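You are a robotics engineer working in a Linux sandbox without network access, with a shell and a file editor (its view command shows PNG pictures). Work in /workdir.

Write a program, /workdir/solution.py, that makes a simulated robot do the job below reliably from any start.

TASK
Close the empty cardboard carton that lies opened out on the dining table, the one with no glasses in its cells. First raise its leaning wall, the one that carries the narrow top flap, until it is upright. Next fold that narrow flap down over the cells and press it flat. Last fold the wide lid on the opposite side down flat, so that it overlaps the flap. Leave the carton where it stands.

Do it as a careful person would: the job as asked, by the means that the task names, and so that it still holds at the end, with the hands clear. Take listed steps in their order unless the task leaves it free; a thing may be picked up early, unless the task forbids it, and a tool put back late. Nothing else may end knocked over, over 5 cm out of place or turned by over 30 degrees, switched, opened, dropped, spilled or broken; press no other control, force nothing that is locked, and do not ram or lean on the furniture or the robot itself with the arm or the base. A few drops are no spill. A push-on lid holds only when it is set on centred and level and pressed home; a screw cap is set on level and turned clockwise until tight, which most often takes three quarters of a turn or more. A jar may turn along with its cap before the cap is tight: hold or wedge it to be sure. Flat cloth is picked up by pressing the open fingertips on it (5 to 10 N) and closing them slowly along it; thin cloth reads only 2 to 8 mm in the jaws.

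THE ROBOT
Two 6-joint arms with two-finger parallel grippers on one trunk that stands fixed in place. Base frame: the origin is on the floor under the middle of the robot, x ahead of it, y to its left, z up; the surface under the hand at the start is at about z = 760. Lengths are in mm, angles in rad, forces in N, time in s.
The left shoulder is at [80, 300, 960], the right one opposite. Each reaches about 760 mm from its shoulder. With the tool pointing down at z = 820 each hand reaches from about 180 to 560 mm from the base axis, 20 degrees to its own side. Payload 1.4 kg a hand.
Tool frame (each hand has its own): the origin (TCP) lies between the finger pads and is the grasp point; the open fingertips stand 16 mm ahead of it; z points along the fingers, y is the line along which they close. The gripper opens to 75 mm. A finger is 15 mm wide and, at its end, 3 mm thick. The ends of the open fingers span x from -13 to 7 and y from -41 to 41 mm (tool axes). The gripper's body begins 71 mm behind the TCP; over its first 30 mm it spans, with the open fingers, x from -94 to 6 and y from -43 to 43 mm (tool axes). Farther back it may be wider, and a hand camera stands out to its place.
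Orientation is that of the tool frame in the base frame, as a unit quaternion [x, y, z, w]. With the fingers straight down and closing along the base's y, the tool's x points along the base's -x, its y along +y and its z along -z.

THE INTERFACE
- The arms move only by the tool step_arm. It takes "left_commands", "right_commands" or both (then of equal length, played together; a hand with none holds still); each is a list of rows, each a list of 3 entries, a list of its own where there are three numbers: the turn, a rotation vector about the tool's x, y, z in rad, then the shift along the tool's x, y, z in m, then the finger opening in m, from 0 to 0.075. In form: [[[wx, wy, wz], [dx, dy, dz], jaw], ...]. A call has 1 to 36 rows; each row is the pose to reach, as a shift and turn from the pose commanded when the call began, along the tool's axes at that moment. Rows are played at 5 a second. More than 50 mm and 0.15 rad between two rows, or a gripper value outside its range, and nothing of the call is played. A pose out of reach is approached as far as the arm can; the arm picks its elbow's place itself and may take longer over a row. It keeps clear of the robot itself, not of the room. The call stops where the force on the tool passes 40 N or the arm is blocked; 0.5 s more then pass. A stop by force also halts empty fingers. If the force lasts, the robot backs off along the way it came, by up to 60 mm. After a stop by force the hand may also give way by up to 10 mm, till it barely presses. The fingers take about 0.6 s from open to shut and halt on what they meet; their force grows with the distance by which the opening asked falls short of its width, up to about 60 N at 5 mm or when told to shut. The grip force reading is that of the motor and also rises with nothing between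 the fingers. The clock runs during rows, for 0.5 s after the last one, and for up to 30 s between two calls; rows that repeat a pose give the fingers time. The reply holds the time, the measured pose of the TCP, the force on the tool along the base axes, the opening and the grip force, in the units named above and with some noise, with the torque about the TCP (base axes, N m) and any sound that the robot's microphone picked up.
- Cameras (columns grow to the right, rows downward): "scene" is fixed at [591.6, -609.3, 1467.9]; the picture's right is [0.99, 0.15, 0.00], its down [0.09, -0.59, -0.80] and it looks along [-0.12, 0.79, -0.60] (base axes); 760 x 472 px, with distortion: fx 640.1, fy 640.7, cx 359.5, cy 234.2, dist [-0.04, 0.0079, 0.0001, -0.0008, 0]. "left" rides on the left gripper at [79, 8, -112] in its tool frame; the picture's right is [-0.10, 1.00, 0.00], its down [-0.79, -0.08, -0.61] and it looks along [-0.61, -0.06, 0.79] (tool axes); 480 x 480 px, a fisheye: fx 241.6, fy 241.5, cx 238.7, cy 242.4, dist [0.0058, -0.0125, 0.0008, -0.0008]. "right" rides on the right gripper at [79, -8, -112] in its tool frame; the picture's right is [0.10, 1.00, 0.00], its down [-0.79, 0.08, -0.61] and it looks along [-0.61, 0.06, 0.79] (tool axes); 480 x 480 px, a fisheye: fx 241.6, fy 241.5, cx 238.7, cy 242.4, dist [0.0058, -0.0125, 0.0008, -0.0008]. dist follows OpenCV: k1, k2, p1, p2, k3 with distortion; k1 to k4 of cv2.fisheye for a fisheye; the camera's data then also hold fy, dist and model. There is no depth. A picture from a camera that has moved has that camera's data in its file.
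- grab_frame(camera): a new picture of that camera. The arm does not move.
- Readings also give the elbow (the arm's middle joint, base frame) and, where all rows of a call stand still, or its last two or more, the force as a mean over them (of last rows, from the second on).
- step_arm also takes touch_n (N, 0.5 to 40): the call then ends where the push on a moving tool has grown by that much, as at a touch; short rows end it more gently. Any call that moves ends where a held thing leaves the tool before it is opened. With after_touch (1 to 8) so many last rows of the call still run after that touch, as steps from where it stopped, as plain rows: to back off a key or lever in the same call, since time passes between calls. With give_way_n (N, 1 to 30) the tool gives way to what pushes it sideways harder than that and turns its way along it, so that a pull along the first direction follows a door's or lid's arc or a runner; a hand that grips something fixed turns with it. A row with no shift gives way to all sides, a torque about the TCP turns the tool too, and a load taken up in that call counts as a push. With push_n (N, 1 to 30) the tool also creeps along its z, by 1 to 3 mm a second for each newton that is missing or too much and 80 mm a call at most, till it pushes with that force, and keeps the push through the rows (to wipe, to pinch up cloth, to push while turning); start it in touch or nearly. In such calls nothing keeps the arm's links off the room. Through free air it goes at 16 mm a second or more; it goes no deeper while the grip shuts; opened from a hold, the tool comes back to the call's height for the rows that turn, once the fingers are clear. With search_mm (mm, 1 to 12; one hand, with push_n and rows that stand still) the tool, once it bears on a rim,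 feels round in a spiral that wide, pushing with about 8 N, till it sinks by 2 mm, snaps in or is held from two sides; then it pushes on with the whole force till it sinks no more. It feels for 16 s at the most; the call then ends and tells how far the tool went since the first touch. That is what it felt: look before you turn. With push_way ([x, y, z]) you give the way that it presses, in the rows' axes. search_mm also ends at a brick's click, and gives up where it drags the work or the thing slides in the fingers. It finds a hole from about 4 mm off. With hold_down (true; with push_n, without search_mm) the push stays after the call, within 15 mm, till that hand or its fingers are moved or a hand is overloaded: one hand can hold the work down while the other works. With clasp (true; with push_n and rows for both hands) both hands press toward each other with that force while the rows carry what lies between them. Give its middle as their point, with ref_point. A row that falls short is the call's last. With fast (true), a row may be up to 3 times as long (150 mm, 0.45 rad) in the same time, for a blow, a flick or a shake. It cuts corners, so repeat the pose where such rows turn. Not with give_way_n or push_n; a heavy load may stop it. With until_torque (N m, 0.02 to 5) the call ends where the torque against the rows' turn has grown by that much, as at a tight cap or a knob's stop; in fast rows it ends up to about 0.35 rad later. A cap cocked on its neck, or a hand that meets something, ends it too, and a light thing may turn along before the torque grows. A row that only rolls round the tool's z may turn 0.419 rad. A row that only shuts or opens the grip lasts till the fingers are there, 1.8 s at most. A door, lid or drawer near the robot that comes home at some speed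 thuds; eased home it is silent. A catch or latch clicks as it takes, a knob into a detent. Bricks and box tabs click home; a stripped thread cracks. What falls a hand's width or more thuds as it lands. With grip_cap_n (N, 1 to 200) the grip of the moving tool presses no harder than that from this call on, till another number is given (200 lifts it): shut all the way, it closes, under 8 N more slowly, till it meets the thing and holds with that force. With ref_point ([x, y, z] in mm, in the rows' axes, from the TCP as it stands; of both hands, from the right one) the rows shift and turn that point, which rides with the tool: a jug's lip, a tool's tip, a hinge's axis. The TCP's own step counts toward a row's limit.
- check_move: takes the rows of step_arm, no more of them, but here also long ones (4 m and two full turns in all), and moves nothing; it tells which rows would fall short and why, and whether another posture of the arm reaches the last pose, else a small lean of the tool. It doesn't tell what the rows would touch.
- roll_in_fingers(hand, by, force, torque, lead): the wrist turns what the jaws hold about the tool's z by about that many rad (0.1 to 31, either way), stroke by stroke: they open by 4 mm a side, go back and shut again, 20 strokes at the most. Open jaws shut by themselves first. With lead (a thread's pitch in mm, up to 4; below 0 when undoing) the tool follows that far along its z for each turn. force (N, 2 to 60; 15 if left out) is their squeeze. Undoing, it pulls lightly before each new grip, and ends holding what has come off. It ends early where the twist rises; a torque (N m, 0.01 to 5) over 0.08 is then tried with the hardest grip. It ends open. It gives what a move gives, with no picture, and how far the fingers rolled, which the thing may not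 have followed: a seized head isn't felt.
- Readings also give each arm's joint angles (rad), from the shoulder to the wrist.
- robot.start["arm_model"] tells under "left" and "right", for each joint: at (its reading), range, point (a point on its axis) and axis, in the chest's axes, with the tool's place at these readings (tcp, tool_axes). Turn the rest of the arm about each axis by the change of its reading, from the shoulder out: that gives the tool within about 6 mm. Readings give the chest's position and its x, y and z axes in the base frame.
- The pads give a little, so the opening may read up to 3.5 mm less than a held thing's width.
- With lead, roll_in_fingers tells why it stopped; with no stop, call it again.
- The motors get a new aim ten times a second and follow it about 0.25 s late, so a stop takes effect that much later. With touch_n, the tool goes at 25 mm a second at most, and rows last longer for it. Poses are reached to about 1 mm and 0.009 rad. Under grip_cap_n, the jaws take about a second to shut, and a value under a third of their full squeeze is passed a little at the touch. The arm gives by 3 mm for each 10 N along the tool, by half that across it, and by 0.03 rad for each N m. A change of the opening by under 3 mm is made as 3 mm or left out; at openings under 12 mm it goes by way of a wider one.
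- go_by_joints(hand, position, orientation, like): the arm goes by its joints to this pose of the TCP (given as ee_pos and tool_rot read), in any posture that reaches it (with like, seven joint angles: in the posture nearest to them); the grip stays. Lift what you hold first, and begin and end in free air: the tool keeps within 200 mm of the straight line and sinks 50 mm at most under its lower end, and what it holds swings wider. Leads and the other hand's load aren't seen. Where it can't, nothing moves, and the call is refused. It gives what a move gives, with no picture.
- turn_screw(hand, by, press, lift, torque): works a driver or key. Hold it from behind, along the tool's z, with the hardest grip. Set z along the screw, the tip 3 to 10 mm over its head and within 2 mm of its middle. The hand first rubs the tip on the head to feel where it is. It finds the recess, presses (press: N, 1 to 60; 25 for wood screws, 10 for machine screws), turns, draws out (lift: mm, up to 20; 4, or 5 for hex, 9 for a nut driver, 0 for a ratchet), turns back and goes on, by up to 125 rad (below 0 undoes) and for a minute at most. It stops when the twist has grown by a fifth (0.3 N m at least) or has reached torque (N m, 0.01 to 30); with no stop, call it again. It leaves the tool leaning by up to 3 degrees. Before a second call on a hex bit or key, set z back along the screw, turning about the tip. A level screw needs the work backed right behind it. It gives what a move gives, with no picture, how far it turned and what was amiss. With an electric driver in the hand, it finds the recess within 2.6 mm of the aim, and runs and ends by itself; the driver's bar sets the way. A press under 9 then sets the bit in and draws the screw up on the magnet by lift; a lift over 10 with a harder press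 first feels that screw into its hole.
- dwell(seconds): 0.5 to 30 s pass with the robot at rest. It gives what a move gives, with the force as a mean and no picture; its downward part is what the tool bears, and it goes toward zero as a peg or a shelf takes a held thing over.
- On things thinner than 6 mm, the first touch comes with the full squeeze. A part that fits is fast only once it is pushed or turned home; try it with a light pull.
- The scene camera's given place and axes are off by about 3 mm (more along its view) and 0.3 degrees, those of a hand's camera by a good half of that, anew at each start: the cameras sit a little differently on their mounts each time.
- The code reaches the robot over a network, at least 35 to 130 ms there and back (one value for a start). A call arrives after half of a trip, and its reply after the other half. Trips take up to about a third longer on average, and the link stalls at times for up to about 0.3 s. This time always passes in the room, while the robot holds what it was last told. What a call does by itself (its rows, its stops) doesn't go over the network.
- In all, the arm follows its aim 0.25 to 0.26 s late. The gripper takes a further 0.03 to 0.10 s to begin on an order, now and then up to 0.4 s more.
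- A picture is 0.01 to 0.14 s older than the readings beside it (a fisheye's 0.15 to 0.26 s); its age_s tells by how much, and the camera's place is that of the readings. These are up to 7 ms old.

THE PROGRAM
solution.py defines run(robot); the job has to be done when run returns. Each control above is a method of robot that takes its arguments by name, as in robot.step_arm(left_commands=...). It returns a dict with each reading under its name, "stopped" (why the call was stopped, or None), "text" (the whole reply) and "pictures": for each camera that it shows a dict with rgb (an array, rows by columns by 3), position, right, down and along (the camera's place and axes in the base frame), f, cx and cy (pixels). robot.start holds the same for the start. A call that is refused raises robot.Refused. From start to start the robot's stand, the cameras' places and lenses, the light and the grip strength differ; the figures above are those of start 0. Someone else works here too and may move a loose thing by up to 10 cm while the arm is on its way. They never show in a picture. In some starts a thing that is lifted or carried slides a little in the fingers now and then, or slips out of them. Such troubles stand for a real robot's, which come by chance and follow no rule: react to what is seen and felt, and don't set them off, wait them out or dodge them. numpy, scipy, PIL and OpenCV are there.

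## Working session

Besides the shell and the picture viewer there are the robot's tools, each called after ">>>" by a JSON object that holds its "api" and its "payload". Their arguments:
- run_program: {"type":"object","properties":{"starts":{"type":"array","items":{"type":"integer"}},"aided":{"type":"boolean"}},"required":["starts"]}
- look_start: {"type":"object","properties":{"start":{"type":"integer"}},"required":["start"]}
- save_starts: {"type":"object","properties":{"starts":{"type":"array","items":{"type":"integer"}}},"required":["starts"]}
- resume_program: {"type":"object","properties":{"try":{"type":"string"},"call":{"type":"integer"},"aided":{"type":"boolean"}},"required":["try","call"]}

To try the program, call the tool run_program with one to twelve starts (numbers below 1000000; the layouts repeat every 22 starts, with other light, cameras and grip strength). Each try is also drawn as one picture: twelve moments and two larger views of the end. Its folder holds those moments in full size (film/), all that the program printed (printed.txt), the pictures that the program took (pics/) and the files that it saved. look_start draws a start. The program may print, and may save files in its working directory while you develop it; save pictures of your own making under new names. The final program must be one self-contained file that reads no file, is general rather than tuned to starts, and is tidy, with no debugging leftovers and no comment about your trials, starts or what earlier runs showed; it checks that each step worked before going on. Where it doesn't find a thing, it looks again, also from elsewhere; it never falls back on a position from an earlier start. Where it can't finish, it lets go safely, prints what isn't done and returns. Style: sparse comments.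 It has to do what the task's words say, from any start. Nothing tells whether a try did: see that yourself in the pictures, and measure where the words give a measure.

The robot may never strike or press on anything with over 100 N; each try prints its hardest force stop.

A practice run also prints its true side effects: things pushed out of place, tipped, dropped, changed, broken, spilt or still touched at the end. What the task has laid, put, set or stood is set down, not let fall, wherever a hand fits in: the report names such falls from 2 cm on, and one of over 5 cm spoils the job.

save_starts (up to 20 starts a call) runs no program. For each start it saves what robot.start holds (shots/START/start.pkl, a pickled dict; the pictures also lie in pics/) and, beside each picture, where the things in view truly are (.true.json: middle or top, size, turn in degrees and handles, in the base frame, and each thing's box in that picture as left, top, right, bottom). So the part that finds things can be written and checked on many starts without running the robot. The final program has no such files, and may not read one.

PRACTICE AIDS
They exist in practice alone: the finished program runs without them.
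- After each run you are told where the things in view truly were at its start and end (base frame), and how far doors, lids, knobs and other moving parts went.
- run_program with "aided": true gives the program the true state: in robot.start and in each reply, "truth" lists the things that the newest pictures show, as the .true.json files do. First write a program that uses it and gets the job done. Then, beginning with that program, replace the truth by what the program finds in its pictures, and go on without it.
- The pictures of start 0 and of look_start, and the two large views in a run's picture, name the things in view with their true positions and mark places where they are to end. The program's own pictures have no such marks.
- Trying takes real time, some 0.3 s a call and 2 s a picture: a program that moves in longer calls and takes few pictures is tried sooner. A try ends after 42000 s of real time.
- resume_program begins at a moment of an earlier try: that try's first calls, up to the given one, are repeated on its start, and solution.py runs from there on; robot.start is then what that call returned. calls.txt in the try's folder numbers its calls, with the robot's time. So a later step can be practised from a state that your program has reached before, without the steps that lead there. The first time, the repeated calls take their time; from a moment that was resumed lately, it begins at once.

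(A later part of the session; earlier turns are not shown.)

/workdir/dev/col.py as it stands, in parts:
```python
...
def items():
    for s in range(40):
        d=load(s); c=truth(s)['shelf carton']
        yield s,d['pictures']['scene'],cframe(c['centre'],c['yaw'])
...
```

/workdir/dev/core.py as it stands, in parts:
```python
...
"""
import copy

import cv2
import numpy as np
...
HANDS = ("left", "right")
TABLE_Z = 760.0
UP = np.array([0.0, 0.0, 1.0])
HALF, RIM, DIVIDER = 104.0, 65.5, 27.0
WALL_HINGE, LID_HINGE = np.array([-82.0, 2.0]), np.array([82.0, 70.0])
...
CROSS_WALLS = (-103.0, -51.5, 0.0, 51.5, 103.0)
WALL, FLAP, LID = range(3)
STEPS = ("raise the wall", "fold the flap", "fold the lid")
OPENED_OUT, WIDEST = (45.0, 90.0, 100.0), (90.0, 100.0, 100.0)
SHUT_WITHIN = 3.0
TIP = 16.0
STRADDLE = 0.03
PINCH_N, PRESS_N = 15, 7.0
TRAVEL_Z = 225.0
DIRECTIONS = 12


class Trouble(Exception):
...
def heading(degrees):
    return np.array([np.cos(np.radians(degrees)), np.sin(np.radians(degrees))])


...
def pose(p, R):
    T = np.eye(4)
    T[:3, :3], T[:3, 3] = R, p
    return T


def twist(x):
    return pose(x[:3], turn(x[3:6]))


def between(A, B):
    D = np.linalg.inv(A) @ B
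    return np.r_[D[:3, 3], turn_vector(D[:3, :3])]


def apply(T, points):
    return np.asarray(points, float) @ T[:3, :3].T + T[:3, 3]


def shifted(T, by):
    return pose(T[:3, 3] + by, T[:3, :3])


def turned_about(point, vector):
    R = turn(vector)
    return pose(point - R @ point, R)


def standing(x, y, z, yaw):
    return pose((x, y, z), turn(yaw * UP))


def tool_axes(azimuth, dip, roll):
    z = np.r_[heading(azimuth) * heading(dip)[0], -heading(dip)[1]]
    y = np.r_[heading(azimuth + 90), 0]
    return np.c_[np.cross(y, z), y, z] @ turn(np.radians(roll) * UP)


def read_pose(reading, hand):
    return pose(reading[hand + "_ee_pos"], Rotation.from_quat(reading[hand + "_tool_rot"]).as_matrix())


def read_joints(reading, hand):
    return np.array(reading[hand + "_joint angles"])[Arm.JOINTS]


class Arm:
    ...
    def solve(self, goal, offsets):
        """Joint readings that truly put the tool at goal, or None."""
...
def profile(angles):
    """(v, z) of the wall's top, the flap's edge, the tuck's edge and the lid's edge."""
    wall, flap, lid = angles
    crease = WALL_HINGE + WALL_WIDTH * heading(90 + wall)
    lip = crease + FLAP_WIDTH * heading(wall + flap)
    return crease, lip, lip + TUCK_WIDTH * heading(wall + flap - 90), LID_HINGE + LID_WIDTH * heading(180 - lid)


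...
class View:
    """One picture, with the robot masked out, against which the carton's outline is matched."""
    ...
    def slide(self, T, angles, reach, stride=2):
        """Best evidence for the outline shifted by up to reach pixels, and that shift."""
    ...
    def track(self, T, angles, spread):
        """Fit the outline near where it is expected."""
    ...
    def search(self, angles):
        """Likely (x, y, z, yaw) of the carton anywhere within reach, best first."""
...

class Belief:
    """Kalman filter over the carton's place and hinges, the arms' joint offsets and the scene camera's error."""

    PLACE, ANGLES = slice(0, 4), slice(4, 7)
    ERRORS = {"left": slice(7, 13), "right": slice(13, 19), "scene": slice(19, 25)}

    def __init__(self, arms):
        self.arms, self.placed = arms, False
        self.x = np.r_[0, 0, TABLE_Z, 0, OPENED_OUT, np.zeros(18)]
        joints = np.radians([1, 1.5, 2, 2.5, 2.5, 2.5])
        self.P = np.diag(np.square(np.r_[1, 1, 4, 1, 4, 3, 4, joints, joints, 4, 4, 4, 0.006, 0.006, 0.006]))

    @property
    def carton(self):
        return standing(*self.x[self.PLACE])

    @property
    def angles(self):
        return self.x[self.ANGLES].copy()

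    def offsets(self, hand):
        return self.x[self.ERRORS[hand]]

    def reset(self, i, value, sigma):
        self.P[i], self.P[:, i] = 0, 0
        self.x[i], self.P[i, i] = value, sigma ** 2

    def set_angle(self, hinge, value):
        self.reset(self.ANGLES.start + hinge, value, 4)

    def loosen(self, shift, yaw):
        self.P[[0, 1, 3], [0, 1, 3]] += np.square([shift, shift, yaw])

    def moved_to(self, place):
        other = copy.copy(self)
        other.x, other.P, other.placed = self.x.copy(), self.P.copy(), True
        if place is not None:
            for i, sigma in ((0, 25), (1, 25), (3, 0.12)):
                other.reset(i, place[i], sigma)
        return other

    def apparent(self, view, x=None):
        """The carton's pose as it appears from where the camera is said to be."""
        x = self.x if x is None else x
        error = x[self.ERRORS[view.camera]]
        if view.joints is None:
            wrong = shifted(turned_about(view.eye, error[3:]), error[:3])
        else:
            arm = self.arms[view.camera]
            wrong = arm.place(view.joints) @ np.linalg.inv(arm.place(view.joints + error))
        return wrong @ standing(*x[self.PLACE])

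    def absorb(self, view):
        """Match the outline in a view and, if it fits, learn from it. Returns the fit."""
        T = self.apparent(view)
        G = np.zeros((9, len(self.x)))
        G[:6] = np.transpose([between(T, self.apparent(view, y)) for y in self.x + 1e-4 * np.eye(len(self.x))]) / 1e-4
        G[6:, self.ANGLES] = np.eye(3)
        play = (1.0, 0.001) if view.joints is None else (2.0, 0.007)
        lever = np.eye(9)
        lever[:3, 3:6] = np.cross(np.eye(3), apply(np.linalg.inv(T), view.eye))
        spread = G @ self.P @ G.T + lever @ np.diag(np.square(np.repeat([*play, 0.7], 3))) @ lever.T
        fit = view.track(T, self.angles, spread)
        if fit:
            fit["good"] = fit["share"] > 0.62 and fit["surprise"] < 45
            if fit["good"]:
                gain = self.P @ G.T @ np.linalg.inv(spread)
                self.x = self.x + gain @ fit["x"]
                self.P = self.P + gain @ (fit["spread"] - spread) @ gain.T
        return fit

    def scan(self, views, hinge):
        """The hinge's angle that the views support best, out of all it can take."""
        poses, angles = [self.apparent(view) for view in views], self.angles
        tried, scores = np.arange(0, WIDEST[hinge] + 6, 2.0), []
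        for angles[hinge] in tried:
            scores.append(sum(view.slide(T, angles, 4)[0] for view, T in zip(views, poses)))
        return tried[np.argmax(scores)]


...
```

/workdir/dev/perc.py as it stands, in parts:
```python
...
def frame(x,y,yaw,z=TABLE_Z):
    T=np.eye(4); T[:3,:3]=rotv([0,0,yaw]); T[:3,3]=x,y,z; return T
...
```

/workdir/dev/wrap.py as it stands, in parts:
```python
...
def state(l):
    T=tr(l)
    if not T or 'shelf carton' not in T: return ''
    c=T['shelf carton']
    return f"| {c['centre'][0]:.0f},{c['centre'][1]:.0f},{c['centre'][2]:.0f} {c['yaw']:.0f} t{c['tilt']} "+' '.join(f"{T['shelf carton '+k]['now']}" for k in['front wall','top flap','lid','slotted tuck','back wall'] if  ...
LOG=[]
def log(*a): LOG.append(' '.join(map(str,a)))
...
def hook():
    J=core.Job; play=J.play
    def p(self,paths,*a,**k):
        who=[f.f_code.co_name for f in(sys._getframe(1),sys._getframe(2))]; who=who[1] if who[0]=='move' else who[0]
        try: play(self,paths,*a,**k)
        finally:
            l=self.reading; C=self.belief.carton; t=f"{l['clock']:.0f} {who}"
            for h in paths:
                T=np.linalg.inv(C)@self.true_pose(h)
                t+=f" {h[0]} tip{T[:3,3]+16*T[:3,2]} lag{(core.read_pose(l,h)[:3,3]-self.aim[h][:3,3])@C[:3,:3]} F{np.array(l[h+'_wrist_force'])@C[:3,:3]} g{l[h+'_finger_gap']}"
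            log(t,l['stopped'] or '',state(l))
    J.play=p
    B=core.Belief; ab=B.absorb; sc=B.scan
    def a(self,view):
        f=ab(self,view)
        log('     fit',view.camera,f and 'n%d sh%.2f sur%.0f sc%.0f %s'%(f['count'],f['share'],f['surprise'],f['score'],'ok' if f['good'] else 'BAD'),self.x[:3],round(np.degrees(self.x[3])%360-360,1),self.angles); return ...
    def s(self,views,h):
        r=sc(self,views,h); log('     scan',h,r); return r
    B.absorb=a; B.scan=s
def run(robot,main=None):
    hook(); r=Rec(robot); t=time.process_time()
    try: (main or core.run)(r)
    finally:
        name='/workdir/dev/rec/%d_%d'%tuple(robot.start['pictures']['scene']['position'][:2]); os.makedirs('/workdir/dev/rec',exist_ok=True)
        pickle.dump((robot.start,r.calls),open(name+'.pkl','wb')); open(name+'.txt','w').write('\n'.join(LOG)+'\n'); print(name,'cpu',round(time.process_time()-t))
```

```bash
cd /workdir/dev && cp core.py core_v1.py && python - <<'E'
s=open('core.py').read()
head=s[:s.index('class Belief:')]
head=head.replace('import copy\n','import copy\nfrom contextlib import suppress\n')
head=head.replace('''WALL, FLAP, LID = range(3)
''','''HINGES = WALL, FLAP, LID = 0, 1, 2
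''')
head=head.replace('''PINCH_N, PRESS_N = 15, 7.0
TRAVEL_Z = 225.0
''','''PINCH_N, PRESS_N = 15, 7.0
TRAVEL_Z = 225.0
ATTEMPTS = 5
''')
tail='''class Belief:
    """Kalman filter over the carton's place and hinges, the arms' joint offsets and the scene camera's error."""

    PLACE, ANGLES = slice(0, 4), slice(4, 7)
    ERRORS = {"left": slice(7, 13), "right": slice(13, 19), "scene": slice(19, 25)}

    def __init__(self, arms):
        self.arms, self.placed = arms, False
        self.x = np.r_[0, 0, TABLE_Z, 0, OPENED_OUT, np.zeros(18)]
        self.doubt()

    @property
    def carton(self):
        return standing(*self.x[self.PLACE])

    @property
    def angles(self):
        return self.x[self.ANGLES].copy()

    def offsets(self, hand):
        return self.x[self.ERRORS[hand]]

    def doubt(self):
        joints, scene = np.radians([1, 1.5, 2, 2.5, 2.5, 2.5]), np.repeat([4, 0.006], 3)
        self.P = np.diag(np.square(np.r_[10, 10, 4, 0.06, 4, 3, 4, joints, joints, scene]))

    def reset(self, i, value, sigma):
        self.P[i], self.P[:, i] = 0, 0
        self.x[i], self.P[i, i] = value, sigma ** 2

    def set_angle(self, hinge, value):
        self.reset(self.ANGLES.start + hinge, value, 4)

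    def loosen(self, shift):
        self.P[[0, 1, 3], [0, 1, 3]] += np.square([shift, shift, shift / 150])

    def moved_to(self, place):
        other = copy.copy(self)
        other.x, other.P, other.placed = self.x.copy(), self.P.copy(), True
        if place is not None:
            for i, sigma in ((0, 25), (1, 25), (3, 0.12)):
                other.reset(i, place[i], sigma)
        return other

    def apparent(self, view, x=None):
        """The carton's pose as it appears from where the camera is said to be."""
        x = self.x if x is None else x
        error = x[self.ERRORS[view.camera]]
        if view.joints is None:
            wrong = shifted(turned_about(view.eye, error[3:]), error[:3])
        else:
            arm = self.arms[view.camera]
            wrong = arm.place(view.joints) @ np.linalg.inv(arm.place(view.joints + error))
        return wrong @ standing(*x[self.PLACE])

    def absorb(self, view):
        """Match the outline in a view and, if it fits, learn from it. Returns the fit, or None if out of sight."""
        T = self.apparent(view)
        G = np.zeros((9, len(self.x)))
        G[:6] = np.transpose([between(T, self.apparent(view, y)) for y in self.x + 1e-4 * np.eye(len(self.x))]) / 1e-4
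        G[6:, self.ANGLES] = np.eye(3)
        play = (1.0, 0.001) if view.joints is None else (2.0, 0.007)
        lever = np.eye(9)
        lever[:3, 3:6] = np.cross(np.eye(3), apply(np.linalg.inv(T), view.eye))
        spread = G @ self.P @ G.T + lever @ np.diag(np.square(np.repeat([*play, 0.7], 3))) @ lever.T
        fit = view.track(T, self.angles, spread)
        if fit:
            fit["good"] = fit["share"] > 0.62 and fit["surprise"] < 45
            if fit["good"]:
                gain = self.P @ G.T @ np.linalg.inv(spread)
                self.x = self.x + gain @ fit["x"]
                self.P = self.P + gain @ (fit["spread"] - spread) @ gain.T
        return fit

    def scan(self, fits, hinge):
        """The hinge's angle that the views support best, out of all it can take."""
        views = [(view, self.apparent(view), 4 if fit["good"] else 12) for view, fit in fits.items()]
        angles, tried, scores = self.angles, np.arange(0, WIDEST[hinge] + 6, 2.0), []
        for angles[hinge] in tried:
            scores.append(sum(view.slide(T, angles, reach)[0] for view, T, reach in views))
        return tried[np.argmax(scores)]

    def explain(self, views, place, hinges):
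        """A new belief with the carton near that place and these hinges read afresh, and its fits by view."""
        prior = self.moved_to(place)
        for _ in range(3):
            belief = prior.moved_to(None)
            fits = {view: fit for view in views if (fit := belief.absorb(view))}
            scanned = {hinge: belief.scan(fits, hinge) for hinge in hinges if fits}
            wrong = [hinge for hinge in scanned if abs(scanned[hinge] - belief.angles[hinge]) > 8]
            if not wrong:
                return belief, fits
            for hinge in wrong:
                prior.set_angle(hinge, scanned[hinge])
        return prior, {}


# The job

class Job:
    """The front hand stands before the leaning wall, the side hand at one end of the carton."""

    def __init__(self, robot):
        self.robot, self.reading = robot, robot.start
        self.troubles = Trouble, robot.Refused
        self.arms = {hand: Arm(robot.start, hand) for hand in HANDS}
        self.belief = Belief(self.arms)
        self.aim = {hand: read_pose(robot.start, hand) for hand in HANDS}
        self.rest = {hand: shifted(T, 80 * UP) for hand, T in self.aim.items()}
        self.jaw = {hand: float(np.clip(robot.start[hand + "_finger_gap"] / 1000, 0, 0.075)) for hand in HANDS}
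        self.front, self.side, self.end = "left", "right", 1
        self.engaged, self.adrift, self.pinching = set(), set(), False
        self.worked, self.shut = set(), set()

    # Moving

    def true_pose(self, hand):
        return self.arms[hand].place(read_joints(self.reading, hand) + self.belief.offsets(hand))

    def reaches(self, hand, goal):
        return self.arms[hand].solve(goal, self.belief.offsets(hand)) is not None

    def command_for(self, hand, goal):
        q = self.arms[hand].solve(goal, self.belief.offsets(hand))
        if q is None:
            raise Trouble(f"the {hand} hand can't reach the carton")
        return self.arms[hand].place(q)

    def row(self, hand, T):
        d = between(self.aim[hand], T)
        return [d[3:].tolist(), (d[:3] / 1000).tolist(), self.jaw[hand]]

    def play(self, paths, step=30.0, rest=2, **options):
        """Run through poses given in terms of the arms' own readings."""
        tracks = {hand: [] for hand in paths}
        for hand, path in paths.items():
            for A, B in zip([self.aim[hand]] + path, path):
                d = between(A, B)
                count = int(np.ceil(max(np.linalg.norm(d[:3]) / step, np.linalg.norm(d[3:]) / 0.12, 1e-3)))
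                tracks[hand] += [A @ twist(d * (i + 1) / count) for i in range(count)]
        length = max(map(len, tracks.values())) + rest
        tracks = {hand: track + track[-1:] * (length - len(track)) for hand, track in tracks.items()}
        for first in range(0, length, 36):
            parts = {hand: track[first:first + 36] for hand, track in tracks.items()}
            rows = {hand + "_commands": [self.row(hand, T) for T in part] for hand, part in parts.items()}
            self.reading = self.robot.step_arm(**rows, **options)
            if self.reading["stopped"] or "out of reach" in self.reading["text"]:
                self.aim.update({hand: read_pose(self.reading, hand) for hand in paths})
                self.adrift |= set(paths)
                raise Trouble(self.reading["stopped"] or "a hand fell short of its aim")
            self.aim.update({hand: part[-1] for hand, part in parts.items()})

    def move(self, paths, **options):
        """Run through true poses in the base frame."""
        self.play({hand: [self.command_for(hand, T) for T in path] for hand, path in paths.items()}, **options)

    def travel(self, goals):
        """Go to true poses over the top of the open carton."""
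        paths = {}
        for hand, goal in goals.items():
            ends = [shifted(T, max(0, TABLE_Z + TRAVEL_Z - T[2, 3]) * UP) for T in (self.true_pose(hand), goal)]
            paths[hand] = [T for T in ends if self.reaches(hand, T)] + [goal]
        self.move(paths, step=40)

    def settle(self, hand, goal, within):
        """Make up for the friction that stops the arm a little short."""
        for _ in range(4):
            miss = goal[:3, 3] - self.true_pose(hand)[:3, 3]
            if np.linalg.norm(miss) < within:
                return
            self.play({hand: [shifted(self.aim[hand], 0.8 * miss * min(1, 6 / np.linalg.norm(miss)))]}, step=4)

    def press(self, hand, way, depth):
        """Lean on the arm's own give, by that depth or up to a light force."""
        for _ in range(depth // 4):
            self.play({hand: [shifted(self.aim[hand], 4 * way)]}, rest=3)
            if -np.dot(self.reading[hand + "_wrist_force"], way) > PRESS_N:
                return

    def lift(self, hand, height):
        """Take the load off first, so that the fingertips don't drag the card along."""
        here = read_pose(self.reading, hand)
        self.play({hand: [here, shifted(here, height * UP)]}, step=7, rest=0)

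    def poses(self, hand, points, azimuths, dips, roll):
        """Poses with the fingertips at these points of the carton, in the first attitude that reaches them all.

        Here u counts toward the side hand.
        """
        for dip in dips:
            for azimuth in azimuths:
                R = tool_axes(90 + self.end * (azimuth - 90), dip, self.end * roll)
                goals = [self.belief.carton @ pose(np.multiply(p, (self.end, 1, 1)) - TIP * R[:, 2], R) for p in points]
                if all(self.reaches(hand, goal) for goal in goals):
                    return goals
        raise Trouble(f"the {hand} hand can't reach the carton")

    def front_poses(self, points, dips=(35, 42, 28, 50)):
        return self.poses(self.front, points, (90, 75, 105, 60, 120), dips, -90)

    def side_poses(self, points, dips=(40, 33, 47, 26)):
        return self.poses(self.side, points, (200, 190, 180, 170), dips, 0)

    def viewpoints(self):
        return {self.front: self.front_poses([(10, -170, 165)], (45, 35, 55))[0],
                self.side: self.poses(self.side, [(165, 15, 175)], (180, 165, 195), (65, 55, 45, 35), 0)[0]}

    def open_pinch(self):
        if self.pinching:
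            self.pinching, self.jaw[self.side] = False, STRADDLE
            self.play({self.side: [self.aim[self.side]]}, rest=3)

    def let_go(self, hand):
        if hand in self.engaged:
            self.engaged.discard(hand)
            if hand == self.side:
                self.open_pinch()
            self.lift(hand, 12)
            self.play({hand: [self.aim[hand] @ twist([0, 0, -85, 0, 0, 0])]}, step=15, rest=0)

    def withdraw(self):
        """Take both hands clear, whatever has gone wrong."""
        for hand in (self.side, self.front):
            with suppress(*self.troubles):
                self.let_go(hand)
        for hand, T in self.rest.items():
            with suppress(*self.troubles):
                self.travel({hand: T})
            if hand in self.adrift:
                # Rows are relative; only this absolute move tells again where the arm is commanded to be.
                with suppress(*self.troubles):
                    self.reading = self.robot.go_by_joints(
                        hand=hand, position=T[:3, 3].tolist(), like=list(self.robot.start[hand + "_joint angles"]),
                        orientation=Rotation.from_matrix(T[:3, :3]).as_quat().tolist())
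                    self.aim[hand] = read_pose(self.reading, hand) if self.reading["stopped"] else T
                    self.adrift.discard(hand)

    # Looking

    def look(self, cameras, hinges=(), loose=False):
        """Update the belief from fresh pictures; a loose carton is also sought elsewhere. Counts the good views."""
        views = [View(camera, self.robot.grab_frame(camera=camera)["pictures"][camera], self.reading, self.arms)
                 for camera in cameras]
        places = [None] if self.belief.placed else []
        best_score, best, count, sure = 20, self.belief, 0, False
        for source in views if loose else [None]:
            for place in places + (source.search(self.belief.angles) if source else []):
                belief, fits = self.belief.explain(views, place, hinges)
                good = [fit for fit in fits.values() if fit["good"]]
                score = sum(fit["score"] for fit in good) + (15 if place is None else 0)
                if score > best_score:
                    best_score, best, count = score, belief, len(good)
                    sure = count == len(fits) and max(fit["share"] for fit in good) > 0.8
            if sure:
                break
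            places = []
        self.belief = best
        return count

    def note(self, hinges):
        self.shut = self.shut - set(hinges) | {h for h in hinges if self.belief.angles[h] < SHUT_WITHIN}

    def measure(self, hinges, slack):
        """Read the hinges' angles; the carton may have slid by about slack."""
        for more in (0, 10):
            self.belief.loosen(slack + more)
            if self.look(["scene", self.side, self.front], hinges):
                return self.note(hinges)
        raise Trouble("the pictures don't show how the carton stands")

    def find(self):
        unsure = sorted(self.worked - self.shut)
        if self.look(["scene"], unsure, loose=True):
            return
        for x, y, azimuth in ((330, 220, 40), (420, 300, 60), (380, 330, 0), (300, 130, 10)):
            with suppress(Trouble):
                self.travel({hand: pose((x, sign * y, TABLE_Z + 270), tool_axes(-sign * azimuth, 60, 0))
                             for hand, sign in zip(HANDS, (1, -1))})
            if self.look(["scene", *HANDS], unsure, loose=True):
                return
        raise Trouble("the carton is nowhere to be seen")

    def survey(self):
        """Share out the roles and look at the carton from close by with both hands."""
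        for _ in range(3):
            before = self.belief.carton
            shoulders = {hand: apply(np.linalg.inv(before), arm.points[0]) for hand, arm in self.arms.items()}
            self.front, self.side = sorted(HANDS, key=lambda hand: shoulders[hand][1])
            self.end = 1 if shoulders[self.side][0] > shoulders[self.front][0] else -1
            self.travel(self.viewpoints())
            if self.look(["scene", self.side, self.front], HINGES, loose=True) < 2:
                break
            if not self.worked and self.belief.angles[WALL] < OPENED_OUT[WALL] / 3:
                self.belief = Belief(self.arms)
                raise Trouble("the carton that was found doesn't lie opened out")
            if np.linalg.norm(between(before, self.belief.carton)[:2]) < 25:
                return self.note(HINGES)
        raise Trouble("the carton can't be made out from close by")

    # Holding

    def pinch_poses(self):
        return self.poses(self.side, [(70, DIVIDER, 105), (67, DIVIDER, 49)], (180,), (50, 56, 45, 62, 40), 0)

    def hold_by_divider(self):
        self.jaw[self.side], self.jaw[self.front] = STRADDLE, 0.0
        self.engaged |= set(HANDS)
        before = self.belief.carton
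        waiting = self.front_poses([(30, -205, 135)], (24, 30, 36, 45))
        self.move({self.side: self.pinch_poses()[:1], self.front: waiting}, step=20)
        seen = self.look(["scene", self.side, self.front], loose=True)
        if not seen or np.linalg.norm(between(before, self.belief.carton)[:2]) > 15:
            raise Trouble("the carton has moved")
        self.move({self.side: self.pinch_poses()}, step=8)
        self.belief.loosen(1)
        if not self.look([self.side, "scene"]):
            raise Trouble("the carton isn't under the fingers")
        self.settle(self.side, self.pinch_poses()[1], 2)
        self.pinching, self.jaw[self.side] = True, 0.0
        self.play({self.side: [self.aim[self.side]]}, rest=3, grip_cap_n=PINCH_N)
        self.check_pinch()
        self.measure((), 3)

    def check_pinch(self):
        if self.pinching and not 0.5 < self.reading[self.side + "_finger_gap"] < 6:
            raise Trouble("the fingers don't hold the divider")

    def hold_down(self, hand, poses):
        self.jaw[hand] = 0.0
        self.engaged.add(hand)
        self.move({hand: poses}, step=10)
        self.settle(hand, poses[-1], 3)
        self.press(hand, -UP, 16)

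    # Folding

    @staticmethod
    def arc(u, hinge, radius, first, last):
        """Fingertip points just behind a panel that swings from one heading to another."""
        lag = 4 * np.sign(first - last)
        return [(u, *(hinge + radius * heading(a) + lag * heading(a + 90)))
                for a in np.linspace(first, last, int(abs(first - last) / 7) + 2)]

    def raise_wall(self):
        self.jaw[self.front] = 0.0
        sweep = self.arc(30, WALL_HINGE, 54, 90 + min(self.belief.angles[WALL] + 12, 62), 90)
        clear = min(v for v, _ in profile(self.belief.angles)[:2]) - 35
        approach = [(30, clear - 10, 110), (30, clear, max(sweep[0][2], 38))]
        path = self.front_poses(approach + sweep + [(30, -120, 65)], (22, 27, 33, 40))
        self.move({self.front: path[:3]}, step=15, rest=0)
        self.move({self.front: path[3:-1]}, step=4)
        self.press(self.front, self.belief.carton[:3, 1], 8)
        self.move({self.front: path[-1:] + self.front_poses([(30, -150, 140)])}, step=12)

    def fold_flap(self):
        sweep = self.arc(30, profile((0, 0, 0))[0], 38, min(self.belief.angles[FLAP] + 35, 130), 0)
        path = self.front_poses([(30, -125, 115), *sweep, (15, -75, 125)])
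        self.move({self.front: path[:2]}, step=15, rest=0)
        self.move({self.front: path[2:-1]}, step=4)
        self.press(self.front, -UP, 16)
        self.lift(self.front, 25)
        self.move({self.front: path[-1:]}, step=12)

    def lid_sweep(self):
        return self.arc(60, LID_HINGE, 98, 180 - min(self.belief.angles[LID] + 22, 122), 180)

    def fold_lid(self):
        self.hold_down(self.front, self.front_poses([(15, -68, 110), (15, -68, 77)]))
        if self.pinching:
            self.open_pinch()
            self.lift(self.side, 55)
        self.jaw[self.side] = 0.0
        self.engaged.add(self.side)
        self.move({self.side: self.side_poses([(160, 30, 160), (160, self.lid_sweep()[0][1] + 10, 175)])}, step=25)
        self.measure((), 2)
        path = self.side_poses(self.lid_sweep())
        self.move({self.side: path[:1]}, step=15, rest=0)
        self.move({self.side: path[1:]}, step=7)
        self.press(self.side, -UP, 12)
        self.step_back()

    def push_wall_home(self):
        """For a wall that has come ajar under the shut lid."""
        self.hold_down(self.side, self.side_poses([(60, 40, 120), (60, 40, 85)]))
        self.engaged.add(self.front)
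        self.raise_wall()
        self.step_back()

    def step_back(self):
        for hand in (self.front, self.side):
            self.lift(hand, 25)
        self.move({hand: [T] for hand, T in self.viewpoints().items()}, step=20)
        self.engaged.clear()

    def carry_out(self, hinge, step, checked):
        """Do a step till the pictures show its hinge shut."""
        for _ in range(3):
            if hinge in self.shut:
                return
            self.worked.add(hinge)
            step()
            self.check_pinch()
            self.belief.set_angle(hinge, 0)
            for other in set(checked) - {hinge}:
                self.belief.set_angle(other, self.belief.angles[other])
            self.measure(checked, 3)
        if hinge not in self.shut:
            raise Trouble("the card doesn't stay where it is folded")

    def close_carton(self):
        self.belief.doubt()
        self.find()
        self.survey()
        if self.belief.angles[LID] > 75 and not {WALL, FLAP} <= self.shut:
            self.hold_by_divider()
            self.carry_out(WALL, self.raise_wall, [WALL])
            self.carry_out(FLAP, self.fold_flap, [WALL, FLAP])
            self.carry_out(WALL, self.raise_wall, [WALL])
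        self.carry_out(LID, self.fold_lid, [WALL, LID])
        self.carry_out(WALL, self.push_wall_home, [WALL, LID])
        if not {WALL, LID} <= self.shut:
            raise Trouble("the carton has come ajar")


def run(robot):
    job = Job(robot)
    for _ in range(ATTEMPTS):
        try:
            job.close_carton()
        except job.troubles as trouble:
            reason = trouble
        else:
            return
        finally:
            job.withdraw()
    left = [step for hinge, step in zip(HINGES, STEPS) if hinge not in job.shut] or ["check that the carton is shut"]
    print(f"Not done: {', '.join(left)} ({reason}).")
'''
open('core.py','w').write(head+tail)
w=open('wrap.py').read()
w=w.replace("log(t,l['stopped'] or '',state(l))","log(t,l['stopped'] or '',[v for k,v in l.items() if 'out of reach' in k] or '',state(l))")
w=w.replace("    B.absorb=a; B.scan=s\n","""    B.absorb=a; B.scan=s
    ti=core.Trouble.__init__
    def t(self,*a): log('TROUBLE',*a); Exception.__init__(self,*a)
    core.Trouble.__init__=t
    lk=J.look
    def l(self,cams,*a,**k):
        n=lk(self,cams,*a,**k); b=self.belief
        log('  LOOK',sys._getframe(1).f_code.co_name,n,'of',len(cams),b.x[:3],round(np.degrees(b.x[3])%360-360,1),b.angles,state(self.reading)); return n
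    J.look=l
""")
w=w.replace("print(name,'cpu',round(time.process_time()-t))","print(name,'cpu',round(time.process_time()-t),[x for x in LOG if x.startswith('TROUBLE')])")
open('wrap.py','w').write(w)
E
cat > /workdir/solution.py <<'E'
import sys; sys.path.insert(0,'/workdir/dev')
from wrap import run
E
python -c "import core"; awk 'length>120{print FILENAME": "FNR}' core.py
```

```text
(no output)
```

>>> {"api": "run_program", "payload": {"starts": [0,1,2], "aided": true}}

```text
start 0: the program ran to its end; ended at 128 s after 68 calls; force stops 0; side effects: none; picture: runs/012_start0/film.png
truly, at the start (base frame, mm): shelf carton front wall middle [520.0, 88.0, 785.0], turned to 45.2 degrees (shut 0.0, open 90.0); shelf carton top flap middle [490.0, 118.0, 827.0], turned to 90.0 degrees (shut 0.0, open 100.0); shelf carton lid middle [659.0, -51.0, 892.0], turned to 100.0 degrees (shut 0.0, open 100.0); shelf carton slotted tuck middle [482.0, 126.0, 853.0], turned to 0.0 degrees (shut 0.0, open 80.0); round tray middle [587.0, -346.0, 772.0], turned -135.0 degrees; shelf carton middle [594.0, 14.0, 793.0], turned -135.0 degrees; shelf carton back wall middle [652.0, -43.0, 796.0], turned to 0.0 degrees (shut 0.0, open 90.0); coaster middle [742.0, -530.0, 763.0], turned -135.0 degrees; coaster middle [665.0, -636.0, 763.0], turned -115.0 degrees
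truly, at the end (base frame, mm): shelf carton front wall middle [534.0, 74.0, 795.0], turned to -0.0 degrees (shut 0.0, open 90.0); shelf carton top flap middle [553.0, 55.0, 828.0], turned to -0.0 degrees (shut 0.0, open 100.0); shelf carton lid middle [605.0, 3.0, 830.0], turned to -0.0 degrees (shut 0.0, open 100.0); round tray middle [587.0, -346.0, 772.0], turned -135.0 degrees; shelf carton middle [592.0, 16.0, 793.0], turned -135.0 degrees; shelf carton back wall middle [649.0, -42.0, 796.0], turned to -0.0 degrees (shut 0.0, open 90.0)
truly, parts that move: shelf carton front wall turns from 0 (shut) to 90 (open) degrees: 45.2 at the start, -0 to 45.7 on the way, -0 at the end; shelf carton top flap turns from 0 (shut) to 100 (open) degrees: 90 at the start, -0 to 90.1 on the way, -0 at the end; shelf carton lid turns from 0 (shut) to 100 (open) degrees: 100 at the start, -0 to 100.3 on the way, -0 at the end; shelf carton slotted tuck turns from 0 (shut) to 80 (open) degrees: 0 at the start, 0 to 0.1 on the way, 0.1 at the end; shelf carton back wall turns from 0 (shut) to 90 (open) degrees: 0 at the start, 0 to 0.3 on the way, -0 at the end; table carton top flap turns from 0 (shut) to 100 (open) degrees: -0 at the start, -0 to -0 on the way, -0 at the end; table carton front wall turns from 0 (shut) to 90 (open) degrees: -0 at the start, -0 to -0 on the way, -0 at the end; table carton slotted tuck turns from 0 (shut) to 80 (open) degrees: 0 at the start, 0 to 0 on the way, 0 at the end
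/workdir/dev/rec/591_-609 cpu 25 []

start 1: the program ran to its end; ended at 123 s after 64 calls; force stops 0; side effects: none; picture: runs/012_start1/film.png
truly, at the start (base frame, mm): shelf carton front wall middle [449.0, 18.0, 785.0], turned to 45.2 degrees (shut 0.0, open 90.0); shelf carton top flap middle [419.0, 47.0, 827.0], turned to 90.0 degrees (shut 0.0, open 100.0); shelf carton lid middle [589.0, -122.0, 892.0], turned to 100.0 degrees (shut 0.0, open 100.0); round tray middle [516.0, -417.0, 772.0], turned -135.0 degrees; shelf carton slotted tuck middle [411.0, 56.0, 853.0], turned to 0.0 degrees (shut 0.0, open 80.0); shelf carton back wall middle [581.0, -114.0, 796.0], turned to 0.0 degrees (shut 0.0, open 90.0); shelf carton middle [523.0, -57.0, 793.0], turned -135.0 degrees; coaster middle [672.0, -601.0, 763.0], turned -135.0 degrees; index card middle [778.0, -495.0, 760.0], turned -131.0 degrees
truly, at the end (base frame, mm): shelf carton front wall middle [468.0, -2.0, 795.0], turned to 0.0 degrees (shut 0.0, open 90.0); shelf carton top flap middle [487.0, -20.0, 828.0], turned to -0.0 degrees (shut 0.0, open 100.0); shelf carton lid middle [539.0, -73.0, 830.0], turned to -0.0 degrees (shut 0.0, open 100.0); round tray middle [516.0, -417.0, 772.0], turned -135.0 degrees; shelf carton back wall middle [583.0, -117.0, 796.0], turned to -0.0 degrees (shut 0.0, open 90.0); shelf carton middle [526.0, -59.0, 793.0], turned -135.0 degrees
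truly, parts that move: shelf carton front wall turns from 0 (shut) to 90 (open) degrees: 45.2 at the start, -0 to 45.4 on the way, 0 at the end; shelf carton top flap turns from 0 (shut) to 100 (open) degrees: 90 at the start, -0 to 90.1 on the way, -0 at the end; shelf carton lid turns from 0 (shut) to 100 (open) degrees: 100 at the start, -0 to 100.4 on the way, -0 at the end; shelf carton slotted tuck turns from 0 (shut) to 80 (open) degrees: 0 at the start, 0 to 0.1 on the way, 0.1 at the end; shelf carton back wall turns from 0 (shut) to 90 (open) degrees: 0 at the start, 0 to 0.4 on the way, -0 at the end; table carton front wall turns from 0 (shut) to 90 (open) degrees: -0 at the start, -0 to -0 on the way, -0 at the end; table carton top flap turns from 0 (shut) to 100 (open) degrees: -0 at the start, -0 to -0 on the way, -0 at the end
/workdir/dev/rec/926_93 cpu 28 []

start 2: the program ran to its end; ended at 127 s after 64 calls; force stops 0; side effects: none; picture: runs/012_start2/film.png
truly, at the start (base frame, mm): shelf carton front wall middle [484.0, 53.0, 785.0], turned to 45.2 degrees (shut 0.0, open 90.0); shelf carton top flap middle [455.0, 83.0, 827.0], turned to 90.0 degrees (shut 0.0, open 100.0); shelf carton lid middle [624.0, -87.0, 892.0], turned to 100.0 degrees (shut 0.0, open 100.0); round tray middle [552.0, -382.0, 772.0], turned -135.0 degrees; shelf carton slotted tuck middle [446.0, 91.0, 853.0], turned to 0.0 degrees (shut 0.0, open 80.0); shelf carton back wall middle [616.0, -79.0, 796.0], turned to 0.0 degrees (shut 0.0, open 90.0); shelf carton middle [559.0, -21.0, 793.0], turned -135.0 degrees; coaster middle [707.0, -566.0, 763.0], turned -135.0 degrees
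truly, at the end (base frame, mm): shelf carton front wall middle [501.0, 38.0, 795.0], turned to -0.0 degrees (shut 0.0, open 90.0); shelf carton top flap middle [520.0, 19.0, 828.0], turned to -0.0 degrees (shut 0.0, open 100.0); shelf carton lid middle [571.0, -34.0, 830.0], turned to -0.0 degrees (shut 0.0, open 100.0); round tray middle [552.0, -382.0, 772.0], turned -135.0 degrees; shelf carton back wall middle [615.0, -78.0, 796.0], turned to -0.0 degrees (shut 0.0, open 90.0); shelf carton middle [558.0, -20.0, 793.0], turned -136.0 degrees
truly, parts that move: shelf carton front wall turns from 0 (shut) to 90 (open) degrees: 45.2 at the start, -0 to 45.7 on the way, -0 at the end; shelf carton top flap turns from 0 (shut) to 100 (open) degrees: 90 at the start, -0 to 90.1 on the way, -0 at the end; shelf carton lid turns from 0 (shut) to 100 (open) degrees: 100 at the start, -0 to 100.4 on the way, -0 at the end; shelf carton slotted tuck turns from 0 (shut) to 80 (open) degrees: 0 at the start, 0 to 0.1 on the way, 0.1 at the end; shelf carton back wall turns from 0 (shut) to 90 (open) degrees: 0 at the start, 0 to 0.3 on the way, -0 at the end; table carton front wall turns from 0 (shut) to 90 (open) degrees: -0 at the start, -0 to -0 on the way, -0 at the end; table carton top flap turns from 0 (shut) to 100 (open) degrees: -0 at the start, -0 to -0 on the way, -0 at the end
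/workdir/dev/rec/893_-481 cpu 29 []
```

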